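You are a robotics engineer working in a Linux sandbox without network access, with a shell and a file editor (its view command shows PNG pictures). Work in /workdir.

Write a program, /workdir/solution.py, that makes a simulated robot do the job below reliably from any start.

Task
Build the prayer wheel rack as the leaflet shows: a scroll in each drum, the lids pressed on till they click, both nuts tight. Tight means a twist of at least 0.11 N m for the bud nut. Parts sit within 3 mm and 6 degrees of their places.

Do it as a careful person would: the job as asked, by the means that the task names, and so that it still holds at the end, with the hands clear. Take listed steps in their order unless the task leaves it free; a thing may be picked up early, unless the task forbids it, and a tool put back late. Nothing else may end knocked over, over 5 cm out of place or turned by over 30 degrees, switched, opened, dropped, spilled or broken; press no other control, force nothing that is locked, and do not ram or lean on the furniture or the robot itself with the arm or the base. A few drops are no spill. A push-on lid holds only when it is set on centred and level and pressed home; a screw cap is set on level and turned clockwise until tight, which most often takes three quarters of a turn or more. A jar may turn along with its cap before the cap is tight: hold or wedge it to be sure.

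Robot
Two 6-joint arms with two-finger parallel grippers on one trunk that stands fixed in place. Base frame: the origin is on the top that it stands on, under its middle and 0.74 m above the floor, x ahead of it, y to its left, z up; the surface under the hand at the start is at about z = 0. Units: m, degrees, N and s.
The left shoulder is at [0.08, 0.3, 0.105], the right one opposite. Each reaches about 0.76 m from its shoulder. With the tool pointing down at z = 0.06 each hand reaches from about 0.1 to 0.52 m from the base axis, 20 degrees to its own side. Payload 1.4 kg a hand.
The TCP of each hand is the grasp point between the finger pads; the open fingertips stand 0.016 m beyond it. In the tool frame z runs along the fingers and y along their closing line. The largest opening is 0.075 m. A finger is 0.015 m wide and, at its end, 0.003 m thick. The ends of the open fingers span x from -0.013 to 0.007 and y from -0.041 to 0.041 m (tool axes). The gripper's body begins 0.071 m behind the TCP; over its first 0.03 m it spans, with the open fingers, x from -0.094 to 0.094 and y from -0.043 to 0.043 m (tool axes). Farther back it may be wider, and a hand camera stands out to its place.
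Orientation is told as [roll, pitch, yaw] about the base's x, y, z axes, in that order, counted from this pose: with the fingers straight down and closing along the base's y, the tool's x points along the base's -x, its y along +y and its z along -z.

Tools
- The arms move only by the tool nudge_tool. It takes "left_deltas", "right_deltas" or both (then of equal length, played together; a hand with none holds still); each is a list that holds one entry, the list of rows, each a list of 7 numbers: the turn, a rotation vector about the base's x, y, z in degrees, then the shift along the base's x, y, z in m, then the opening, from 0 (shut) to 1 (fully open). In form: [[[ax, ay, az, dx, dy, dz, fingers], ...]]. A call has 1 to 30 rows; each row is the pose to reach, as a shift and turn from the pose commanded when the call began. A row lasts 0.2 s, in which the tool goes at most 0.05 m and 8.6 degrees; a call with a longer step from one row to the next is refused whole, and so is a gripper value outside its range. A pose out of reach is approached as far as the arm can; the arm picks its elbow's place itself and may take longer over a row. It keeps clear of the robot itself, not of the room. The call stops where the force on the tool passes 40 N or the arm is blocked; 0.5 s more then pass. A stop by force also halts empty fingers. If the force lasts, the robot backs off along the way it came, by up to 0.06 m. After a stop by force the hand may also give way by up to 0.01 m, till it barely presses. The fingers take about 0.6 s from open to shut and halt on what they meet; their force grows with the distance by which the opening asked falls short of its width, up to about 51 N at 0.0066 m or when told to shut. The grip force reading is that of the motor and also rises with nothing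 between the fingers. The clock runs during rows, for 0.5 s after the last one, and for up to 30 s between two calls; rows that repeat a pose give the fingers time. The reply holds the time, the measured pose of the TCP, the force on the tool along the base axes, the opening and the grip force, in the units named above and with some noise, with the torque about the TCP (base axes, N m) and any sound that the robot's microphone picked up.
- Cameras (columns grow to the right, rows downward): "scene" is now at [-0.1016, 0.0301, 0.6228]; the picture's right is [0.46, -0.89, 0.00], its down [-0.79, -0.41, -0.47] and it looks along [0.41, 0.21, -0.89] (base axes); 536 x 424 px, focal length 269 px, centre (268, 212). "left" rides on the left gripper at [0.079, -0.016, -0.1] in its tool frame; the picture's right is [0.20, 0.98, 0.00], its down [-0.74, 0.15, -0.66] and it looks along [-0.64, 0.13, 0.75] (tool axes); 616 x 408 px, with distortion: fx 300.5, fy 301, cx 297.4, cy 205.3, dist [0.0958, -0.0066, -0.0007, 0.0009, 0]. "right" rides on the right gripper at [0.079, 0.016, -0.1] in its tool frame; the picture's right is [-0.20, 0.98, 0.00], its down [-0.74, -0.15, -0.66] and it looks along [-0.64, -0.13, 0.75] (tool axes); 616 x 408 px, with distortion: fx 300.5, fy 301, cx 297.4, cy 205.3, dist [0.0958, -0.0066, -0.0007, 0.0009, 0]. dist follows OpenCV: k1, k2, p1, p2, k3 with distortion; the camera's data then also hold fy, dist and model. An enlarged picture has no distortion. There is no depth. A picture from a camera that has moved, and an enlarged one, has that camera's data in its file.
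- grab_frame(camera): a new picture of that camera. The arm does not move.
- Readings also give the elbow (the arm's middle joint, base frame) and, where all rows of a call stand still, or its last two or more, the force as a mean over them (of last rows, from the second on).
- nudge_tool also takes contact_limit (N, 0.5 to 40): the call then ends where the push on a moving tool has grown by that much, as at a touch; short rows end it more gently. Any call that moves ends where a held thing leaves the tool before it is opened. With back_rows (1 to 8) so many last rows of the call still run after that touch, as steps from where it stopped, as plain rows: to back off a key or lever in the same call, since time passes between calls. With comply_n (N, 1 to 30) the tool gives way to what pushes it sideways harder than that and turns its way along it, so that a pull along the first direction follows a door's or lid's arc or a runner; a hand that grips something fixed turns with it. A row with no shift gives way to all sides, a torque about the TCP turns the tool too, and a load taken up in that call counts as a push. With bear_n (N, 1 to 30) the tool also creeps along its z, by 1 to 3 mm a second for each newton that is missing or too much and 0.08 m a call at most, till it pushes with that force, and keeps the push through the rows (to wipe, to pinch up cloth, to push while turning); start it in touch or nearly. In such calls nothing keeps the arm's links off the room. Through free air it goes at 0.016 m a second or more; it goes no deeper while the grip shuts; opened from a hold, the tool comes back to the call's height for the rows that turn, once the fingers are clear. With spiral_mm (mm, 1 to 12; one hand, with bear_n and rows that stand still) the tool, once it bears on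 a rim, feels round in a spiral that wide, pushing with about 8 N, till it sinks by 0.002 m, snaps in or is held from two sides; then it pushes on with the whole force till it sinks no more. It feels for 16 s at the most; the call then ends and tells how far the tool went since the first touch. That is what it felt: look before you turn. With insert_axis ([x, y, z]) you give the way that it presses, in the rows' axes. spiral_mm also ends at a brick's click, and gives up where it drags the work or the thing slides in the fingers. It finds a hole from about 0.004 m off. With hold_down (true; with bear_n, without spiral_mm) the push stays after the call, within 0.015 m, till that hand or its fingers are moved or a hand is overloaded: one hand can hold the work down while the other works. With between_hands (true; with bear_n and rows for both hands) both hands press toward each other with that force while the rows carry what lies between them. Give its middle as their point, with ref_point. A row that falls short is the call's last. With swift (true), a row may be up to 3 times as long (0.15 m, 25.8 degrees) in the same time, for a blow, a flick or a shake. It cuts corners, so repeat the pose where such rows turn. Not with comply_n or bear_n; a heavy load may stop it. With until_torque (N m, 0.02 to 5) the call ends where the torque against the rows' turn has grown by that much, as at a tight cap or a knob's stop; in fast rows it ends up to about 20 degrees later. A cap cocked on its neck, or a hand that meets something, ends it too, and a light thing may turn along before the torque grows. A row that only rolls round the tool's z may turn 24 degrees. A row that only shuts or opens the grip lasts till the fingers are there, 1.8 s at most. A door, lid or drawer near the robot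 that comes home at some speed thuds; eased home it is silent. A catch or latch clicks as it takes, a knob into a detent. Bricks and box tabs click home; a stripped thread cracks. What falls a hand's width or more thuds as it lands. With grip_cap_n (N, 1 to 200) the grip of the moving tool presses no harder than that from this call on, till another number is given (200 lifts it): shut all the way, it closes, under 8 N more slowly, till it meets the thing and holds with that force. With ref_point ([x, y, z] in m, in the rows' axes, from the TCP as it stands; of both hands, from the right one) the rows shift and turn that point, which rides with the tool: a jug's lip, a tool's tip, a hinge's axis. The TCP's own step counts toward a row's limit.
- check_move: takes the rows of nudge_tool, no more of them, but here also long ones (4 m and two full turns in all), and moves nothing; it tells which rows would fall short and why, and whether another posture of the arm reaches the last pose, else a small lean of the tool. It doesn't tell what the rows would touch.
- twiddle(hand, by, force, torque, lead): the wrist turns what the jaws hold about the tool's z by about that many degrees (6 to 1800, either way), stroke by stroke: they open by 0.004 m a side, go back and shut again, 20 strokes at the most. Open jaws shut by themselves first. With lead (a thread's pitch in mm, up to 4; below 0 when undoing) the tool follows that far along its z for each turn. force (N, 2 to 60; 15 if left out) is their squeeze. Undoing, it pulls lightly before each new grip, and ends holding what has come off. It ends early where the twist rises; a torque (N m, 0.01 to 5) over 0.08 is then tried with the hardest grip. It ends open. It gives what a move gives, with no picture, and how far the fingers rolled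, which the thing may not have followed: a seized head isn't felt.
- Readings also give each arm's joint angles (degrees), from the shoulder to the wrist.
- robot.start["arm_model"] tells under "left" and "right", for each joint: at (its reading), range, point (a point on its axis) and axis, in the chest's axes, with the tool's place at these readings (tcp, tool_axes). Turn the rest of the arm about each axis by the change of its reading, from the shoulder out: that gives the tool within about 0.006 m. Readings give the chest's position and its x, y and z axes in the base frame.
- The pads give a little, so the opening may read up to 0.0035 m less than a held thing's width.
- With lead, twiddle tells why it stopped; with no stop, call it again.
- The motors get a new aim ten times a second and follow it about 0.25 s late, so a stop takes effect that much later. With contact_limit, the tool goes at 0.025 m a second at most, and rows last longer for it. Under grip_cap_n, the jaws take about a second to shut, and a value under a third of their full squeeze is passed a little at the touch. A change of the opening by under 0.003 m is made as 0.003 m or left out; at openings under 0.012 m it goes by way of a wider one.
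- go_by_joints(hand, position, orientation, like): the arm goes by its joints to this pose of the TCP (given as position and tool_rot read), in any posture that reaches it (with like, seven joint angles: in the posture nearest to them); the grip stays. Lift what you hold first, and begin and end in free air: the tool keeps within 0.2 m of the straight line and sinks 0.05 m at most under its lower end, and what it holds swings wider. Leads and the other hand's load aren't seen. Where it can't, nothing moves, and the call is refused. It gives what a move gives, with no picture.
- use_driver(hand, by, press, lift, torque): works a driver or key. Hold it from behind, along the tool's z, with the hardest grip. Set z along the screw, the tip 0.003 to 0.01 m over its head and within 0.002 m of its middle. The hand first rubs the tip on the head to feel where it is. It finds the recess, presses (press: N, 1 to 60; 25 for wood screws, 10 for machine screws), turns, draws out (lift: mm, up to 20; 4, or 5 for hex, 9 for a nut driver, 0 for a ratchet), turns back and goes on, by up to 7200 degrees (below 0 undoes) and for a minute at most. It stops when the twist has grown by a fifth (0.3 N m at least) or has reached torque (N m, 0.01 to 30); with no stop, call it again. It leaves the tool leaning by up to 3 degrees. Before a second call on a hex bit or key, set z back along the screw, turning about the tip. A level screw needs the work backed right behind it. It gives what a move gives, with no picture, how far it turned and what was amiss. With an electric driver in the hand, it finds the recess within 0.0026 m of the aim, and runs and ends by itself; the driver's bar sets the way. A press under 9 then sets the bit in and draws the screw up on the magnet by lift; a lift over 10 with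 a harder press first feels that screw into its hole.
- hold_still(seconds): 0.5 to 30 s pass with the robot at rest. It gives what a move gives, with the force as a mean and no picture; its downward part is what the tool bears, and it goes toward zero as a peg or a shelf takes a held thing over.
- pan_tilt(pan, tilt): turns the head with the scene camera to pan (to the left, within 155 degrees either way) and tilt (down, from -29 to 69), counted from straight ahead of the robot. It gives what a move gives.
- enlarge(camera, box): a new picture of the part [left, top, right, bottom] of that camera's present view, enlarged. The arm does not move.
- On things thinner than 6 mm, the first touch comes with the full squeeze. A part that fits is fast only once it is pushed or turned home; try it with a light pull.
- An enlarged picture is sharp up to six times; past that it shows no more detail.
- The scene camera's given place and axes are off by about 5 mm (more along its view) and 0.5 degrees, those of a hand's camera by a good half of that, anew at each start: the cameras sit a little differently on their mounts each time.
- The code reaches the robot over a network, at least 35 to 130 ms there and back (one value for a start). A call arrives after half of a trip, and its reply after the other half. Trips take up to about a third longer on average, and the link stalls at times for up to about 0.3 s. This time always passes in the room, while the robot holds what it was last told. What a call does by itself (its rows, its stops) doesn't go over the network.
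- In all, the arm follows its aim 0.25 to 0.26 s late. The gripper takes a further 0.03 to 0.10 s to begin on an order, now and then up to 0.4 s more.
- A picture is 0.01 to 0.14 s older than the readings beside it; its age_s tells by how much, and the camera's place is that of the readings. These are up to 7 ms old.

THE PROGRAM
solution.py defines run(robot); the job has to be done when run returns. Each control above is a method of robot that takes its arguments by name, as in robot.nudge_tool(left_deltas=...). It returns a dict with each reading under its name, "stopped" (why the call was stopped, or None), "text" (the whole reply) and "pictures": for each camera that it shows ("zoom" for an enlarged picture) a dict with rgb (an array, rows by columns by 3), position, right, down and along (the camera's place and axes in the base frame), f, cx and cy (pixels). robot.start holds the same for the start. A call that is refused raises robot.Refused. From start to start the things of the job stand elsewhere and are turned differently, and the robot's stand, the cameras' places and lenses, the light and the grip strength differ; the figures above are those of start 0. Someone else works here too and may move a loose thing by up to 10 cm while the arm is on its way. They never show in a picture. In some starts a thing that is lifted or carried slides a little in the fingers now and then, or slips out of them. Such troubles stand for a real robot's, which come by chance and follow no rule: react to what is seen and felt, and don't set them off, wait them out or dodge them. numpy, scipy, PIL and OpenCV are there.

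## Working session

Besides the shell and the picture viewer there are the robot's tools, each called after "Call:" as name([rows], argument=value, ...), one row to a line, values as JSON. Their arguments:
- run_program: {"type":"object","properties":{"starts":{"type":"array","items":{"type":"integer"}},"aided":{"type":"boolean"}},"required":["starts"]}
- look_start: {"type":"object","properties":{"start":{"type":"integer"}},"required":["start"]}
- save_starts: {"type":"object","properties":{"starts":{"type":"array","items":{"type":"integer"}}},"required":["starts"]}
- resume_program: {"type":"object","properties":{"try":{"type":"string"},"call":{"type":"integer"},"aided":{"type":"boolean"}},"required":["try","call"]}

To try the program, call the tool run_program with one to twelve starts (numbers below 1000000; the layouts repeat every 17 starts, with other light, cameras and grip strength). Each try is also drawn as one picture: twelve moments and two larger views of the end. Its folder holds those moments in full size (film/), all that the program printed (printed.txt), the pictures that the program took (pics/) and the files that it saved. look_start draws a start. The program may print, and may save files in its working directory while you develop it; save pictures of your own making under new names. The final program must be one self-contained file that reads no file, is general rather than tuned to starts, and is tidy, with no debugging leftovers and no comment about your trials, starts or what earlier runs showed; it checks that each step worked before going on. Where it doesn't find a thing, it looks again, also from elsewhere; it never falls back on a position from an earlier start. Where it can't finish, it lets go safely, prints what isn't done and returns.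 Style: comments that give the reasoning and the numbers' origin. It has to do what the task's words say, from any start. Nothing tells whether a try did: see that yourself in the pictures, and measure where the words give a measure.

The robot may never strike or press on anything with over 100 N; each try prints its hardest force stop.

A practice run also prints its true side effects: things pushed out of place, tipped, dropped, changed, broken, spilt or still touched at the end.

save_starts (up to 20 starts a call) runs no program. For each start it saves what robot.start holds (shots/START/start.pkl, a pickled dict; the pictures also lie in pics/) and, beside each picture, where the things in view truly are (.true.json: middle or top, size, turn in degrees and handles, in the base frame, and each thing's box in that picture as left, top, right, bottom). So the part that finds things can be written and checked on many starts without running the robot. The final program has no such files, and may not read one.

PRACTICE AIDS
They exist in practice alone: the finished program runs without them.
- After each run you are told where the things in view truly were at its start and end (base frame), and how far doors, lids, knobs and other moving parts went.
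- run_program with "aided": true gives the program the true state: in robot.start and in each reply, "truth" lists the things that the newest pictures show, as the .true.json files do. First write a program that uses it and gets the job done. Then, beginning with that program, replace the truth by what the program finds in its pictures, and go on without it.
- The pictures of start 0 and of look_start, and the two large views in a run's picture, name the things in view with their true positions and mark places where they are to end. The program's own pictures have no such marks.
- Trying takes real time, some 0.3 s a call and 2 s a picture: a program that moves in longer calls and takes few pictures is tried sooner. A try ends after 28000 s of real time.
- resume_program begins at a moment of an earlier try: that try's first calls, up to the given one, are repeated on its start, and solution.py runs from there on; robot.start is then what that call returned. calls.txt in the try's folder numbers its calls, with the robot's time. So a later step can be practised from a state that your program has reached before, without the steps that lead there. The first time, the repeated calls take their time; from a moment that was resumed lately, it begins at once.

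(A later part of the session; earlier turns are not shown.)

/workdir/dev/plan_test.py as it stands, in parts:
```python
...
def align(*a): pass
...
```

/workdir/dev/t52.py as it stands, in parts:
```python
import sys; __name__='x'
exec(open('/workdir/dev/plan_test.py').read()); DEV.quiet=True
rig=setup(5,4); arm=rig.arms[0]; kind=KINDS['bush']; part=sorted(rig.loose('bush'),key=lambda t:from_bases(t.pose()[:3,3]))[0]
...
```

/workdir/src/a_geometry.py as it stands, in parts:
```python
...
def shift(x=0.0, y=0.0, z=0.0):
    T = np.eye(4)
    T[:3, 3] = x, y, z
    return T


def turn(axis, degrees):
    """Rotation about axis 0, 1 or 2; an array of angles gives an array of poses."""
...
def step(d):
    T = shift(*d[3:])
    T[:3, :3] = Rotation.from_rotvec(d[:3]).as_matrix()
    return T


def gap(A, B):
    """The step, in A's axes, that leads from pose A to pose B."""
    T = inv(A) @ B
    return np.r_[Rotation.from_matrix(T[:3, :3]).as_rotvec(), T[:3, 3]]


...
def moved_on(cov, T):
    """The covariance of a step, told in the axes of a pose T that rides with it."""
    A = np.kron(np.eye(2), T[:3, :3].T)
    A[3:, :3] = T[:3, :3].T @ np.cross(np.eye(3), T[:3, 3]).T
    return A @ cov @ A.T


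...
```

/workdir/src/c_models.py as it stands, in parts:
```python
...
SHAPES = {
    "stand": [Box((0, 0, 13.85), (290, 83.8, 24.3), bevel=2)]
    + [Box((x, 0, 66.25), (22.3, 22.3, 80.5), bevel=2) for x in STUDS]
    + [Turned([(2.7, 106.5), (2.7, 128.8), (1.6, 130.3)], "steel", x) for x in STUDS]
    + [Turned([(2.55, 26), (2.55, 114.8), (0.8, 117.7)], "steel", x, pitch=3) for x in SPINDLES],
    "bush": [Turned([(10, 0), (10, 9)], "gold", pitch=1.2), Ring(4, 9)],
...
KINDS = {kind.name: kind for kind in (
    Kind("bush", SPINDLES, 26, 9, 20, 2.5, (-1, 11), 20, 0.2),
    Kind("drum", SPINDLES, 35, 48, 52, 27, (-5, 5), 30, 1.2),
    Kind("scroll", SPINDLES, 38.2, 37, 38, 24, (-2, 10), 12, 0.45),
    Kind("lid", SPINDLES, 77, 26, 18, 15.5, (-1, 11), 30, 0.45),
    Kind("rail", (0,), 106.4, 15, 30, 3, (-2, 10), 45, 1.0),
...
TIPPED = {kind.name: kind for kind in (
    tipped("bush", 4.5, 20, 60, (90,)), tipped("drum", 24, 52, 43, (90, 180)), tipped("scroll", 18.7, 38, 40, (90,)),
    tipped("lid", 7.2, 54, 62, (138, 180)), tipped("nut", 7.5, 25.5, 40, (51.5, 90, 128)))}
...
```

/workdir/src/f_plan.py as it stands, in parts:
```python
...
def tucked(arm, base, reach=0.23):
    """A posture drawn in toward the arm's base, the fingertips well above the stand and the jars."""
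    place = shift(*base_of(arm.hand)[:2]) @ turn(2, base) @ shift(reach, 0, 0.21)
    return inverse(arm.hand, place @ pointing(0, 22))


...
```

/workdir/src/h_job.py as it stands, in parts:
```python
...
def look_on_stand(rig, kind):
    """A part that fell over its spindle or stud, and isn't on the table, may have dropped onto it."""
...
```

```bash
cd /workdir; cat src/h_job.py; cat dev/hooks.py dev/plan_test.py dev/fake.py; cat res build.py
```

```text
# ---------------------------------------------------------------------------------------------
# The job
# ---------------------------------------------------------------------------------------------

PATIENCE = 14  # moves spent on one part after which the job is given up


def glance(rig, arm):
    """Take in what a hand's camera sees from where it is."""
    view = rig.picture(arm)
    for thing in [rig.stand] + rig.loose():
        if rig.in_sight(view, thing) and norm((thing.pose() - view.camera())[:3, 3]) < 0.6:
            rig.observe(view, thing)
    rig.scan(view)
    rig.note_table(view)


def explore(rig, names, glances):
    """As long as parts are missing, look with the hands' cameras where the table wasn't seen bare."""
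    def near(points, reach):
        return np.exp(-(np.min([norm((GRID - point)[..., :2], axis=-1) for point in points], 0) / reach) ** 2)

    for arm in rig.arms:
        if any(map(rig.missing, names)) and not arm.load:
            glance(rig, arm)
    # Parts stand within some 0.2 m of one another, and one that fell is most likely close by.
    # Most of what looks like clutter is clutter, but a part may stand hidden behind it.
    worth = near([thing.middle() for thing in rig.things], 0.18)
    worth += sum(8 * near([point], 0.12) for name, point in rig.lost.items() if rig.missing(name))
    worth *= (from_bases(GRID) < 0.78) * (0.15 + (rig.clutter > 0)) * (norm(GRID, axis=-1) > 0.05)
    for shape, pose in [(foot, np.eye(4)) for foot in FEET] + [(t.shapes[0], t.pose()) for t in rig.things]:
        worth[shape.distance(apply(inv(pose), GRID)) < 0.015] = 0
    for _ in range(glances):
        if not any(map(rig.missing, names)):
            break
        unseen = cv2.GaussianBlur(worth * ~rig.searched, (0, 0), 2)
        cells = np.unravel_index(np.argsort(-unseen, None)[:400], unseen.shape)
        point = GRID[cells][0]
        worth *= 1 - 0.9 * near([point], 0.06)
        log("explore", point, unseen.max(), [n for n in names if rig.missing(n)])  #DEV
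        with contextlib.suppress(Setback):
            arm, posture, shown = vantage(rig, point + 0.01 * UP, GRID[cells], unseen[cells])
            worth[cells] *= 1 - 0.6 * shown
            travel(rig, arm, posture)
            glance(rig, arm)


def look_on_stand(rig, kind):
    """A part that fell over its spindle or stud, and isn't on the table, may have dropped onto it."""
    for place in rig.open_places(kind.name) if kind.name in rig.lost else ():
        part = Thing(rig.belief, kind.name, np.eye(4), on_table(1))
        part.put(rig.stand, shift(place * MM, 0, kind.rest), spread((1, 1, 0.1), (0.5, 0.5, 2)))
        if rig.missing(kind.name) and norm((part.middle() - rig.lost[kind.name])[:2]) < 0.03:
            top = apply(part.pose(), (kind.height + 0.02) * UP)
            arm, posture, _ = vantage(rig, top, top[None], np.ones(1))
            travel(rig, arm, posture)
            view = look(rig, arm, rig.stand)
            if rig.observe(rig.closer(view, part.middle(), part.size), part):
                part.place = place
                rig.things.append(part)
                if kind.name not in ("lid", "nut") and height_left(rig, part) < 3 * MM:
                    rig.finish(part)


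def calibrate(rig, arm):
    """Learn an arm's errors by looking at the stand from three postures, at first from well clear."""
    visited = []
    for margin in (0.07, 0.05, 0.04):
        Q = outlooks(rig, arm, rig.stand.middle(), (0.26, 0.33, 0.42, 0.52), margin)
        if len(Q):
            novelty = np.min([norm(Q - q, axis=1) for q in visited], 0) if visited else -norm(Q - tucked(arm, 0), axis=1)
            visited.append(Q[np.argmax(np.minimum(novelty, 70) - 0.1 * norm(Q - arm.q, axis=1))])
            with contextlib.suppress(Setback):
                travel(rig, arm, visited[-1])
                rig.observe(rig.picture(arm), rig.stand, *ON_TABLE)
            report(rig, arm)  #DEV


def prepare(rig):
    """Draw the arms in, out of the scene camera's way, and find the things."""
    for arm in rig.arms:
        rig.observe_fingers(rig.picture(arm))
        start = arm.pose()
        arm.swing([arm.posture(lifted(arm, shift(*-0.08 * (start[:3, 3] - base_of(arm.hand))) @ start, 0.05)),
                   tucked(arm, arm.q[0])])
    for outward in (60, 0, 30):
        if not rig.stand:
            for arm in rig.arms:
                arm.swing([tucked(arm, outward * SIDE[arm.hand])])
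            rig.survey()
    if not rig.stand:
        raise Setback("the stand wasn't found")
    for arm in rig.arms:
        calibrate(rig, arm)
        if any(map(rig.missing, KINDS)):  # with the arm over here, what it hid comes into view
            view = rig.overview(60 * SIDE[arm.hand])
            rig.scan(view)
            rig.note_table(view)
        with contextlib.suppress(Setback):
            park(rig, arm)
    explore(rig, KINDS, 4)


def advance(rig, kind, setbacks):
    """Do the next thing that brings a part of this kind nearer to being fast in its place."""
    places = rig.open_places(kind.name)
    holder = next((arm for arm in rig.arms if arm.load), None)
    fallen = [part for part in rig.loose(kind.name) if part.tilt]
    if holder and setbacks % 2 and holder.load.kind is kind:
        put_on(rig, holder, places)
    elif holder:  # a second try didn't help, so the part is taken anew
        set_down(rig, holder, free_spots(rig, holder.load))
    elif rig.seated(kind.name):
        (tighten if kind.name == "nut" else reseat)(rig, rig.seated(kind.name)[0])
    elif fallen:
        spots = free_spots(rig, fallen[0])[:4]
        arm, hold, facing = choose_turn(rig, fallen[0], spots)
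        take(rig, arm, fallen[0], hold, facing)
        set_down(rig, arm, spots)
    elif rig.loose(kind.name):
        part, place, arm, hold, facing, spot = choose(rig, rig.loose(kind.name), places)
        take(rig, arm, part, hold, facing)
        if spot is None:
            put_on(rig, arm, [place])
        else:
            set_down(rig, arm, [spot])
    else:
        raise Setback(f"no {kind.name} is to be found")


def back_off(rig, arm):
    """Lift a hand clear of whatever it was at. It keeps its load, unless that is on the stand."""
    if arm.aim is not None:
        arm.shunned, arm.aim = arm.shunned + [arm.aim], None
    if arm.load and arm.load.place is not None:
        with contextlib.suppress(Setback):  # if it isn't home, it stays on the list
            leave(rig, arm)
    if arm.load:
        try:
            check_grip(arm, arm.load.kind)
        except Setback:
            rig.lose(arm.load)
            arm.load = None
    if not arm.load and arm.opening == 0:
        arm.set_fingers(arm.width + 0.012)
    low = carried(arm.pose(), hand_balls(arm.hand, arm.width))[:, 2].min()
    low = min(low, *carried(arm.pose(), burden(arm))[:, 2]) if arm.load else low
    if low < 0.15:  # the stand with its nuts is that high
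        rise(arm, 0.16 - low)
        arm.lose_track()
    park(rig, arm)


def recover(rig, kind):
    """Clear the hands out of the way and look at everything again."""
    for arm in rig.arms:
        back_off(rig, arm)
    rig.searched[:] = False
    rig.survey()
    explore(rig, [kind.name], 3)
    look_on_stand(rig, kind)
    explore(rig, [kind.name], 5)


def build(rig):
    """Put the parts on kind by kind. Whatever goes wrong, the answer is to back off and look again."""
    for kind in KINDS.values():
        while rig.open_places(kind.name):
            done, setbacks, troubled = len(rig.done), 0, False
            for _ in range(PATIENCE):
                try:
                    if troubled:
                        recover(rig, kind)
                    troubled = False
                    checkpoint(rig, kind.name)  #DEV
                    if len(rig.done) == done:
                        advance(rig, kind, setbacks)
                except (Setback, ValueError, IndexError) as trouble:
                    log("SETBACK", trouble, "" if isinstance(trouble, Setback) else crash())  #DEV
                    print(f"{kind.name}: {trouble}")
                    setbacks, troubled = setbacks + 1, True
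                if len(rig.done) > done and not troubled:
                    break
            else:
                return


def stow(rig):
    """Leave both hands empty and clear of the work."""
    for arm in rig.arms:
        for _ in range(3):
            with contextlib.suppress(Setback):
                back_off(rig, arm)
            if arm.load:
                with contextlib.suppress(Setback):
                    set_down(rig, arm, free_spots(rig, arm.load))
            elif tip_height(arm.pose()) > 0.17:
                break


def run(robot):
    rig = Rig(robot)
    try:
        prepare(rig)
    except Setback as trouble:
        log("SETBACK", trouble)  #DEV
        print(f"at the start: {trouble}")
    report(rig)  #DEV
    if rig.stand:
        build(rig)
        stow(rig)
    undone = [f"{len(rig.open_places(name))} x {name}" for name in KINDS if rig.open_places(name)]
    print("Not done: " + ", ".join(undone) if undone else "The rack is built.")
    log("FINISHED", undone, "real %.0f cpu %.0f" % (_time.time() - DEV.t0, _time.process_time()))  #DEV
import pickle as _pk, os as _os, time as _time
np.set_printoptions(linewidth=250,precision=3,suppress=True)
class DEV: keep=True; f=None; calls=0; clock=0; truth=[]; n=0; pic=0; t0=_time.time(); quiet=False; rig=None; ft=[]; cmds=[]
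def log(*a):
    if DEV.quiet: return
    if DEV.f is None: DEV.f=open('log.txt','w')
    print('%4d %6.1f'%(DEV.calls,DEV.clock),*[np.array2string(x,precision=4 if np.abs(x).max()<1 and x.shape==(3,) else 2,separator=' ',max_line_width=300) if isinstance(x,np.ndarray) and x.size else x for x in a],file=DEV.f,flush=True)
def crash():
    import traceback; return 'CRASH '+traceback.format_exc().replace('\n',' | ')[-900:]
def count_call(name,reply):
    DEV.calls+=1; DEV.clock=reply.get('clock',DEV.clock)
    if reply.get('truth'): DEV.truth=reply['truth']
    t=reply['text']
    if name=='nudge_tool' and DEV.rig:
        for a in DEV.rig.arms: DEV.ft.append((DEV.calls,a.hand,reply[a.hand+'_joint angles'],reply.get(a.hand+'_mean force'),reply[a.hand+'_ft_force'],reply[a.hand+'_torque'],a.load is not None))
    if reply.get('stopped') or name not in('nudge_tool','grab_frame','enlarge','pan_tilt','check_move') or 'sound' in t.lower() or 'hear' in t.lower() or 'microphone' in t.lower(): log('TEXT',name,' | '.join(l for l in t.split('\n') if not l.startswith(('left_','right_','chest','clock','head pan')))[:700])
NAMES={'stand':'wheel stand','bush':'bearing bush','drum':'wheel drum','scroll':'paper scroll','lid':'drum lid','rail':'top rail','nut':'bud nut'}
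def report(rig,arm=None):
    x=rig.belief.x
    if arm: s=x[arm.slot]; log("calib",arm.hand,"zero",s[:6],"sag",s[6:10],"offset",s[10:13]*1000,"play",s[13:19],"drift",s[19:]*1000); return
    for t in rig.things: log('thing',t.name,t.pose()[:3,3],round(float(heading(t.pose()[:3,0])),1),type(t.carrier).__name__)
    im=np.dstack([rig.bare*120,rig.bare*120,rig.covered*120+(rig.clutter<0)*130]).astype(np.uint8)
    for t in rig.things: cv2.circle(im,tuple(int(v) for v in (t.pose()[1::-1,3]-GRID[0,0,1::-1])/CELL),2,(0,255,0),-1)
    cv2.imwrite('map.png',cv2.resize(im[::-1,::-1],None,fx=3,fy=3,interpolation=0))
def shape_name(s): return ([k for k in SHAPES if SHAPES[k][0] is s[0]]+[None])[0]
def show_fit(view,shapes,prior,T,others,cov,after,share,count,good):
    name=shape_name(shapes) or 'fingers'; d=gap(prior,T)
    log('fit',name,view.arm.hand if view.arm else 'scene','OK' if good else 'BAD','share %.2f n %d maha %.1f'%(share,count,d@inv(cov)@d),'d',d*np.r_[[57.3]*3,[1000]*3],'sd',np.sqrt(np.diag(after))[3:]*1000,'f %d swell %.2f'%(view.f[0],fit.last['swell']))
    if name=='fingers' and good or DEV.quiet: return
    if not hasattr(view,'im'): view.im=cv2.resize(cv2.cvtColor(view.picture['rgb'],cv2.COLOR_RGB2BGR),None,fx=1.5,fy=1.5,interpolation=cv2.INTER_CUBIC); view.no=DEV.calls; cv2.putText(view.im,str(view.no),(5,20),0,0.7,(255,255,0),2)
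    P,M,C=outline(shapes,T,others); uv,n,g,ok=in_pixels(view,T,P,M)
    for p in uv[ok]: cv2.circle(view.im,tuple(int(x) for x in np.round(((p+.5)*1.5-.5)*8)),6,(0,255,0) if good else (255,0,255),-1,cv2.LINE_AA,3)
    _os.makedirs('fits',exist_ok=True); cv2.imwrite('fits/%04d.jpg'%view.no,view.im)
    if view.arm:
        DEV.n+=1; pic=dict(view.picture); pic['rgb']=cv2.imencode('.png',pic['rgb'])[1] if not good or DEV.keep else None
        if pic['rgb'] is not None: pic['done']=list(DEV.rig.done) if DEV.rig else []; _pk.dump((pic,name,prior,T,cov,[(p,shape_name(s) or view.arm.width) for p,s in others],share,good),open('fits/%04d_%s_%d.pkl'%(view.no,name,DEV.n),'wb'))

def dump_rig(rig):
    th=rig.things; ref=lambda c: None if c is None else ('arm',rig.arms.index(c)) if isinstance(c,Arm) else ('thing',th.index(c))
    skip=('rig','belief','robot','arms','things','stand','shapes','kind','carrier','load')
    own=lambda o:{k:v for k,v in vars(o).items() if k not in skip}
    return dict(calls=DEV.calls,rig=own(rig),belief=vars(rig.belief),stand=ref(rig.stand),arms=[(own(a),ref(a.load)) for a in rig.arms],things=[(own(t),ref(t.carrier)) for t in th])
def load_rig(robot,d):
    rig=Rig.__new__(Rig); rig.clicked=False; rig.chance=np.random.default_rng(0); rig.done=[]; vars(rig).update(d['rig']); rig.robot=robot; rig.belief=Belief(); vars(rig.belief).update(d['belief'])
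    rig.arms=[Arm.__new__(Arm) for _ in d['arms']]; rig.things=[Thing.__new__(Thing) for _ in d['things']]
    get=lambda r: None if r is None else (rig.arms if r[0]=='arm' else rig.things)[r[1]]
    for a,(v,l) in zip(rig.arms,d['arms']): a.aim=None; a.shunned=[]; vars(a).update(v); a.rig=rig; a.belief=rig.belief; a.load=get(l)
    for t,(v,c) in zip(rig.things,d['things']): vars(t).update(v); t.belief=rig.belief; t.shapes=SHAPES[t.name]; t.kind=KINDS.get(t.name); t.carrier=get(c); t.bias=t.bias if hasattr(t,'bias') else rig.belief.add(np.diag([0.035,0.035,0.015])**2*({'nut':1}.get(t.name,0.01))**2)
    rig.stand=get(d['stand']); [rig.finish(t) for t in list(rig.things) if getattr(t,'fast',0)]; rig.stand.shapes=assembly(rig.done); DEV.calls=d['calls']; DEV.rig=rig; [a.take(robot.start) for a in rig.arms if robot and 'left_position' in robot.start]; return rig
def checkpoint(rig,tag):
    DEV.rig=rig
    if DEV.quiet: return
    _os.makedirs('ck',exist_ok=True); import gzip
    with gzip.open('ck/%d.pkl.gz'%DEV.calls,'wb',compresslevel=1) as f: _pk.dump(dump_rig(rig),f)
    log('CHECKPOINT',tag,'real %.0f'%(_time.time()-DEV.t0)); _pk.dump((DEV.ft,DEV.cmds),open('ft.pkl','wb'))
def resume(robot,path):
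    import gzip
    return load_rig(robot,_pk.load(gzip.open('/workdir/runs/'+path)))
def truth_error(rig,arm,part,more=False):
    T=[t for t in DEV.truth if t['name']==NAMES[part.name]]; S=[t for t in DEV.truth if t['name']=='wheel stand']
    if not T or not S: return
    c=apply(part.pose(),part.kind.height/2*UP); t=min(T,key=lambda t:norm(t['centre']-c))
    e=(c-apply(rig.stand.pose(),0.06585*UP))-(np.array(t['centre'])-S[0]['centre'])
    cam=(arm.pose()@arm.lens)[:3,3]; v=unit(c-cam); l=unit(np.cross(UP,v)); u=np.cross(v,l)
    log('ERR',part.name,'view %.1f lat %.1f up %.1f dist %.0f | z %.1f'%(e@v/MM,e@l/MM,e@u/MM,norm(c-cam)/MM,e[2]/MM),'true',np.array(t['centre'])/MM,{k:v for k,v in t.items() if k not in('name','centre','size','box')} if more else '','stand',S[0]['centre'],S[0].get('yaw',''))
"""python dev/plan_test.py L [seed]: the whole job without pictures; the belief is the truth"""
import sys
exec(open('/workdir/dev/fake.py').read().split("if __name__")[0].replace("exec(compile(open('/workdir/solution.py').read(),'/workdir/solution.py','exec'))","exec(open('/workdir/dev/lib.py').read())"))
class Stub(Fake):
    def render(s,c,box=None): return s.S['pictures'][c]
    def fingers(s,h,w): s.w[h]=w if w>0 else WIDTH[0]
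    def nudge_tool(s,**k):
        r=Fake.nudge_tool(s,**k); r['heard']='snap' if WIDTH[0]==KINDS['lid'].width else None; return r
WIDTH=[0]
def look(rig,arm,thing=None): return None
def examine(*a): return True
Rig.observe=lambda *a: True
Rig.picture=lambda *a: None
Rig.in_sight=lambda *a: False
Rig.survey=lambda *a: None
def explore(*a): pass
def truth_error(*a): pass
def checkpoint(*a): pass
_reach=reach_for
def reach_for(rig,arm,part,goal): WIDTH[0]=part.kind.width; _reach(rig,arm,part,goal)
def gauge(*a): pass
def align(*a): pass
LOADED=LOADED*0
def tighten(rig,nut):
    arm,hold,arc=choose_stroke(rig,nut); reach_for(rig,arm,nut,lambda height=0.0: shift(z=height)@nut.pose()@turn(2,arc[0])@hold); rig.finish(nut); rise(arm,0.05)
def setup(L,seed):
    R=Stub(L+17*seed)
    for h in SIDE: R.off[h]*=0
    rig=Rig(R); rng=np.random.default_rng(seed*17+L)
    for a in rig.arms: rig.belief.x[a.slot]=rng.multivariate_normal(np.zeros(len(a.slot)),a.unknown)*0.7*bool(seed)
    for k,x,y,yaw in layout(L):
        t=Thing(rig.belief,k,shift(x,y)@turn(2,yaw),on_table(1)); rig.things.append(t)
        if k=='stand': rig.stand=t
    seen={}
    for f in glob.glob(f'/workdir/shots/{L}/pics/*.true.json'):
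        for t in json.load(open(f))['things']:
            if t['name'] not in NAMES.values() and 'size' in t and 'centre' in t: seen[(t['name'],tuple(t['centre']))]=t
    for t in seen.values():
        if max(t['size'])<0.6: rig.covered|=Box((0,0,0),np.array(t['size'])/MM).distance(apply(inv(shift(*t['centre'][:2])@turn(2,t.get('yaw',0))),GRID))<0.005
    rig.bare=~rig.covered; rig.map_clutter()
    for k in KINDS:
        n=sum(t.name==k for t in rig.things)
        if n<len(KINDS[k].places):
            t=Thing(rig.belief,k,np.eye(4),on_table(1)); t.anchor=free_spots(rig,t)[0]; rig.things.append(t)
    for a in rig.arms: a.swing([tucked(a,a.q[0]),tucked(a,60*SIDE[a.hand])])
    return rig
if __name__=='__main__':
    L=int(sys.argv[1]); seed=int(sys.argv[2]) if sys.argv[2:] else 0
    os.makedirs(f'/workdir/fake/p{L}_{seed}',exist_ok=True); os.chdir(f'/workdir/fake/p{L}_{seed}'); t0=time.time()
    rig=setup(L,seed); import io
    with contextlib.redirect_stdout(io.StringIO()) as out: build(rig); stow(rig)
    print(L,seed,'done',len(rig.done),'clock %.0f real %.0f'%(rig.robot.clock,time.time()-t0),out.getvalue().replace('\n',' | ')[:420],flush=True)
"""offline stand-in: python fake.py START  (kinematics, flat pictures, no forces)"""
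import sys,os,pickle,json,glob,time
exec(compile(open('/workdir/solution.py').read(),'/workdir/solution.py','exec'))
COL={'red':(120,35,38),'gold':(190,140,35),'plain':(150,105,25),'copper':(165,80,45),'steel':(150,150,150),'black':(45,45,45),None:(45,45,45),'white':(225,225,220)}
def layout(s):
    f='/workdir/dev/layouts.json'; L=json.load(open(f)) if os.path.exists(f) else {}
    if str(s%17) in L: return L[str(s%17)]
    T={}
    for f in glob.glob(f'/workdir/shots/{s%17}/pics/*.true.json'):
        for t in json.load(open(f))['things']: T[(t['name'],tuple(t['centre']))]=t
    back={v:k for k,v in NAMES.items()}
    return [(back[t['name']],*t['centre'][:2],t['yaw']) for t in T.values() if t['name'] in back]
class Fake:
    class Refused(Exception): pass
    def __init__(s,n):
        s.S=S=pickle.load(open(f'/workdir/shots/{n%17}/start.pkl','rb')); s.rng=np.random.default_rng(n); s.clock=0; s.head=S['head pan, tilt']
        s.things=[dict(name=k,T=shift(x,y)@turn(2,yaw),held=None) for k,x,y,yaw in layout(n)]; s.q,s.cmd,s.off,s.w,s.lens={},{},{},{},{}
        for h in SIDE:
            T=shift(*S[h+'_position']); T[:3,:3]=Rotation.from_euler('xyz',S[h+'_tool_rot'],degrees=True).as_matrix(); T=T@DOWN
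            s.cmd[h]=T; s.q[h]=inverse(h,T); s.off[h]=s.rng.normal(size=6)*1.5; s.w[h]=0.075; s.lens[h]=inv(T)@View(S['pictures'][h]).told
        s.scene0=View(S['pictures']['scene']).told; s.h0=s.headT()
        s.start=s.reply(); s.start['pictures']={c:s.render(c) for c in('left','right','scene')}
    def headT(s): return shift(-0.15,0,0.6)@turn(2,s.head[0])@turn(1,s.head[1])
    def tool(s,h): return forward(h,s.q[h]+s.off[h])
    def reply(s,text='',stopped=None):
        r=dict(stopped=stopped,text=text,clock=s.clock,pictures={}); r['head pan, tilt']=s.head
        for h,sd in SIDE.items():
            a=s.q[h]; T=forward(h,a); r[h+'_position']=T[:3,3].round(4); r[h+'_tool_rot']=Rotation.from_matrix((T@DOWN)[:3,:3]).as_euler('xyz',degrees=True).round(1)
            r[h+'_joint angles']=np.round([-sd*a[0],a[1],0,a[2],a[3],sd*a[4]+90,sd*a[5]],1); r[h+'_gripper_width']=s.w[h]; r[h+'_gripper_force']=0
            for k in('ft_force','torque','mean force'): r[h+'_'+k]=[0,0,0]
        return r
    def pose(s,t): return s.tool(t['held'])@t['T'] if t['held'] else t['T']
    def render(s,c,box=None):
        p=dict(s.S['pictures'][c]); H,W=p['rgb'].shape[:2]
        if c=='scene': told=s.headT()@inv(s.h0)@s.scene0; cam=told@step(np.r_[.005,-.004,.003,.003,.002,.005])
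        else: told=forward(c,s.q[c])@s.lens[c]; cam=s.tool(c)@s.lens[c]@step(np.r_[.003,0,.002,.001,-.002,.003])
        if box:
            assert 0<=box[0]<box[2]<=W and 0<=box[1]<box[3]<=H,box
            k=W/(box[2]-box[0]); p.update(f=p['f']*k,fy=p['f']*k,cx=(p['cx']-box[0])*k,cy=(p['cy']-box[1])*k,dist=[0]*5)
        p.update(position=told[:3,3],right=told[:3,0],down=told[:3,1],along=told[:3,2])
        v=View({**p,'rgb':p['rgb'][:8,:8]}); im=np.empty((H*3,W*3,3),np.uint8); im[:]=(185,145,102); items=[]
        def add(T,shapes):
            for sh in shapes:
                if isinstance(sh,Wedge): P=sh.corners.reshape(-1,3)
                elif isinstance(sh,Box): P=sh.centre+np.array(list(itertools.product((-1,1),repeat=3)))*(sh.half-sh.bevel*.3)
                else: P=sh.outline(inv(T)[:3,3])[0]
                P=apply(T,P)
                if len(P)>2 and P[:,2].min()>0.012:
                    z=norm(P.mean(0))+(0.15 if isinstance(sh,Box) and sh.half[0]>.1 and sh.half[1]>.03 else 0)-(0.02 if isinstance(sh,Ring) else 0)
                    items.append((z,P,(90,40,15) if isinstance(sh,Ring) else COL[sh.colour]))
        for t in s.things: add(inv(cam)@s.pose(t),SHAPES[t['name']])
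        for h in SIDE: add(inv(cam)@s.tool(h),finger_shapes(s.w[h])[:8])
        for z,P,col in sorted(items,key=lambda i:-i[0]): cv2.fillConvexPoly(im,cv2.convexHull(np.clip((v.project(P)*3+1)*16,-3e5,3e5).astype(np.int32)),col,cv2.LINE_8,4)
        p['rgb']=cv2.resize(im,(W,H),interpolation=cv2.INTER_AREA); return p
    def grab_frame(s,camera): return dict(stopped=None,text='',pictures={camera:s.render(camera)})
    def enlarge(s,camera,box): return dict(stopped=None,text='',pictures={'zoom':s.render(camera,box)})
    def pan_tilt(s,pan,tilt): s.head=[pan,tilt]; s.clock+=1.5; return s.reply()
    def hold_still(s,seconds): s.clock+=seconds; return s.reply()
    def check_move(s,**k): return dict(stopped=None,text='every row is in reach')
    def go_by_joints(s,hand,position,orientation,like=None):
        T=shift(*position); T[:3,:3]=Rotation.from_euler('xyz',orientation,degrees=True).as_matrix(); s.aim(hand,T@DOWN); return s.reply()
    def aim(s,h,T):
        c=inverse(h,T); assert room_in_joints(c)>-0.1,c
        s.cmd[h]=T; L=LAG*s.rng.uniform(.9,1.1,6); s.q[h]=np.clip(s.q[h],c-L,c+L)
    def nudge_tool(s,left_deltas=None,right_deltas=None,**k):
        for h,rows in(('left',left_deltas),('right',right_deltas)):
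            if not rows: continue
            rows=np.array(rows[0]); assert 1<=len(rows)<=30 and np.isfinite(rows).all(); T0=s.cmd[h]
            for r in rows:
                T=T0.copy(); T[:3,3]+=r[3:6]; T[:3,:3]=Rotation.from_rotvec(r[:3],degrees=True).as_matrix()@T0[:3,:3]; d=gap(s.cmd[h],T)
                assert norm(d[3:])<=.05 and norm(d[:3])<=np.radians(8.6),d
                s.aim(h,T); s.fingers(h,r[6]*OPEN); s.clock+=.2
        s.clock+=.6; r=s.reply(); r['heard']='snap' if any(t['held'] and t['name']=='lid' and s.pose(t)[2,3]<0.075 for t in s.things) and s.clock-getattr(s,'t',0)>0 and len(rows)==3 else None; return r
    def fingers(s,h,w):
        held=[t for t in s.things if t['held']==h]
        if held:
            t=held[0]; K=KINDS[t['name']]
            if w>K.width:
                T=s.pose(t); t['held']=None; st=[t for t in s.things if t['name']=='stand'][0]['T']; L=inv(st)@T; x=min(K.places,key=lambda x:abs(x*MM-L[0,3]))
                if norm(L[:2,3]-[x*MM,0])<.004 and L[2,3]<K.tip: t['T']=st@shift(x*MM,0,K.seat); print('seated',t['name'],x,'off',(L[:3,3]-[x*MM,0,K.seat])*1000)
                else: t['T']=shift(*T[:2,3])@turn(2,heading(T[:3,0])); print('put',t['name'],T[:3,3])
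                s.w[h]=w
            return
        s.w[h]=w
        for t in s.things:
            K=KINDS.get(t['name'])
            if K and w<K.width and not t['held']:
                p=apply(inv(t['T'])@s.tool(h),K.pad)
                if abs(p[1])<.012 and abs(p[0])<(.14 if K.name=='rail' else .008) and 0<p[2]<K.height+.005:
                    t['T']=inv(s.tool(h))@t['T']; t['T'][1,3]-=apply(t['T'],p[2]*UP)[1]; t['held']=h; s.w[h]=K.width; return
if __name__=='__main__':
    n=int(sys.argv[1]); os.makedirs(f'/workdir/fake/{n}',exist_ok=True); os.chdir(f'/workdir/fake/{n}'); t=time.time()
    R=Fake(n); run(R); print('clock',round(R.clock),'calls',DEV.calls,'real',round(time.time()-t))
#!/bin/bash
sed "s/RUN/$1/; s/CALL/$2/" /workdir/dev/${3:-x_res.py} > /workdir/dev/x_tmp.py; cd /workdir; python build.py x_tmp.py
import glob,sys,re
src=''.join(open(f).read() for f in sorted(glob.glob('/workdir/src/*.py')))
if 'final' in sys.argv: src=''.join(l for l in src.splitlines(True) if not l.rstrip().endswith('#DEV'))
else: src+='\n\n'+open('/workdir/dev/hooks.py').read()+''.join('\n'+open('/workdir/dev/'+f).read() for f in sys.argv[1:])
compile(src,'solution.py','exec'); open('/workdir/solution.py','w').write(src); print(src.count('\n'),'lines')
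```

```bash
cd /workdir; cat > /tmp/e1.py <<'E'
import sys; sys.path.insert(0,'/workdir/dev')
s=open('/workdir/dev/hooks.py').read()
s=s.replace("rig.done=[]; vars(rig)","rig.done=[]; rig.lost={}; vars(rig)")
s=s.replace("for t,(v,c) in zip(rig.things,d['things']): vars(t).update(v); t.belief=rig.belief; t.shapes=SHAPES[t.name]; t.kind=KINDS.get(t.name);","for t,(v,c) in zip(rig.things,d['things']): t.tilt=0; t.rest=np.eye(4); t.doubtful=False; vars(t).update(v); t.belief=rig.belief; t.shapes=SHAPES[t.name]; t.kind=(TIPPED if t.tilt else KINDS).get(t.name);")
open('/workdir/dev/hooks.py','w').write(s)
s=open('/workdir/dev/plan_test.py').read()
s=s.replace("def align(*a): pass","def align(*a,**k): pass\ndef look_on_stand(*a): pass")
open('/workdir/dev/plan_test.py','w').write(s)
E
python /tmp/e1.py; python build.py; cat dev/lib.py; cat > /tmp/t.py <<'E'
exec(open('/workdir/dev/lib.py').read())
class A: hand='left'
for r in (0.23,0.3,0.33,0.36): print(r,tucked(A,30,r))
# moved_on check
T=shift(.01,.02,.03)@turn(1,50)@turn(2,20)
d=np.array([1,2,3,4,5,6.])*1e-5
print(gap(T,step(d)@T)*1e5)
C=moved_on(np.outer(d,d),T); g=gap(T,step(d)@T); print(np.abs(C-np.outer(g,g)).max()/np.abs(C).max())
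E
python /tmp/t.py
```

```text
2307 lines
import glob,os,sys,pickle,json,time
sys.path[:0]=['/workdir','/workdir/dev']
for _f in sorted(glob.glob('/workdir/src/*.py')): exec(compile(open(_f).read(),_f,'exec'))
exec(open('/workdir/dev/hooks.py').read())
from mont import mont
from scipy.spatial import cKDTree
np.set_printoptions(linewidth=220,precision=3,suppress=True)
def adjoint(T):
    R,t=T[:3,:3],T[:3,3]; A=np.zeros((6,6)); A[:3,:3]=A[3:,3:]=R; A[3:,:3]=np.cross(t,R.T).T; return A
def camcov(T,rot,mm):
    A=adjoint(inv(T)); return A@spread(rot,mm)@A.T
def draw(view,shapes,T,others=(),k=2,im=None,col=(0,255,0),gamma=1):
    if im is None: im=cv2.resize((255*(cv2.cvtColor(view.picture['rgb'],cv2.COLOR_RGB2BGR)/255.)**gamma).astype(np.uint8),None,fx=k,fy=k,interpolation=cv2.INTER_CUBIC)
    P,M,C=outline(shapes,T,others); uv,n,g,ok=in_pixels(view,T,P,M)
    for p in uv[ok]: cv2.circle(im,tuple(int(x) for x in np.round(((p+.5)*k-.5)*8)),7,col,-1,cv2.LINE_AA,3)
    return im
def refine(make,dims,free,obs,iters=6,minshare=0.35,prior=0.05):
    """obs: list of [view,T,cov,T0,others]"""
    dims=dict(dims)
    for it in range(iters):
        A=np.eye(len(free))*prior; b=np.zeros(len(free)); shares=[]; rs=[]; sw=[]
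        for o in obs:
            v,T,cov,T0,others=o[:5]; S=make(**dims)
            T,c,sh,n=fit(v,S,T,T0,cov,others); F=fit.last; o[1]=T; shares.append(sh)
            if sh<minshare: continue
            P0,M0,_=outline(S,T,others); D=[]; g=norm(F['J'][:,3:6],axis=1); sw.append(F['swell'])
            for k in free:
                d=dict(dims); d[k]+=0.01; P1,M1,_=outline(make(**d),T,others)
                j=cKDTree(np.c_[P1,M1*0.003]).query(np.c_[F['P'],F['M']*0.003])[1]
                D.append(np.clip(((P1[j]-F['P'])*F['M']).sum(1)/0.01,-0.002,0.002)*g)
            D=np.array(D).T; w=F['w']/(2*F['sigma'])**2; J=F['J']; W=np.pad(inv(cov),(0,1))+np.diag([0]*6+[0.3**-2]); H=J.T@(J*w[:,None])+W; B=J.T@(D*w[:,None])
            A+=D.T@(D*w[:,None])-B.T@np.linalg.solve(H,B); b+=D.T@(w*F['res'])-B.T@np.linalg.solve(H,J.T@(w*F['res'])-W@np.r_[gap(T0,T),F['swell']]); rs.append(np.sqrt((w*F['res']**2).sum()/w.sum()))
        x=np.linalg.solve(A,b)
        for k,dx in zip(free,x): dims[k]+=float(np.clip(dx,-1.5,1.5))
        if it in(0,iters-1): print(it,'share %.2f/%.2f rms %.3f swell %.2f+-%.2f'%(np.median(shares),min(shares),np.median(rs),np.mean(sw),np.std(sw)),{k:round(dims[k],2) for k in free})
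    print('sd',np.round(np.sqrt(np.diag(inv(A))),2))
    return dims
def read_pose(r,h):
    T=shift(*r[h+'_position']); T[:3,:3]=Rotation.from_euler('xyz',r[h+'_tool_rot'],degrees=True).as_matrix(); return T@DOWN
def load_fit(f):
    pic,name,prior,T,cov,oth,share,good=pickle.load(open(f,'rb')); pic['rgb']=cv2.imdecode(pic['rgb'],1); vw=View(pic)
    S=lambda s: assembly(pic.get('done',[])) if s=='stand' else SHAPES[s] if isinstance(s,str) else finger_shapes(s)
    return vw,S(name) if name!='fingers' else None,prior,T,cov,[(p,S(s)) for p,s in oth]
def marks(vw,T,k=2,crop=None):
    im=cv2.resize(vw.picture['rgb'][:,:,::-1],None,fx=k,fy=k,interpolation=cv2.INTER_CUBIC); Fl=fit.last
    for p,w in zip(vw.project(apply(T,Fl['P'])),Fl['w']): cv2.circle(im,tuple(int(x) for x in np.round(((p+.5)*k-.5)*8)),10,(0,255,0) if w>.5 else (255,0,255),-1,cv2.LINE_AA,3)
    return im if crop is None else im[int(crop[1]*k):int(crop[3]*k),int(crop[0]*k):int(crop[2]*k)]
0.23 [ 30.    -16.385  99.018  75.366   0.      0.   ]
0.3 [30.    -1.8   86.992 72.808  0.     0.   ]
0.33 [30.     4.774 80.229 72.997  0.     0.   ]
0.36 [30.    11.709 72.193 74.099 -0.     0.   ]
[-0.871  2.446  2.694 -0.193  5.391  6.921]
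4.434324853809018e-13
```

```bash
cd /workdir; export OMP_NUM_THREADS=1 OPENBLAS_NUM_THREADS=1; seq 0 16 | xargs -P2 -I{} python dev/plan_test.py {} 1 2>&1 | cut -c1-500
```

```text
0 1 done 15 clock 354 real 31 
1 1 done 15 clock 380 real 39 
2 1 done 15 clock 365 real 33 
3 1 done 15 clock 351 real 33 
4 1 done 15 clock 366 real 33 
5 1 done 15 clock 349 real 35 
6 1 done 15 clock 347 real 32 
7 1 done 15 clock 400 real 40 
8 1 done 15 clock 337 real 27 
9 1 done 15 clock 372 real 35 
10 1 done 15 clock 370 real 34 
11 1 done 15 clock 397 real 37 
12 1 done 15 clock 353 real 31 
13 1 done 15 clock 353 real 29 
14 1 done 15 clock 366 real 34 
15 1 done 15 clock 346 real 35 
16 1 done 14 clock 304 real 27 nut: no arm can take the nut to its place | nut: no arm can take the nut to its place | nut: no arm can take the nut to its place | nut: no arm can take the nut to its place | nut: no arm can take the nut to its place | nut: no arm can take the nut to its place | nut: no arm can take the nut to its place | nut: no arm can take the nut to its place | nut: no arm can take the nut to its place | nut: no arm can take the
```

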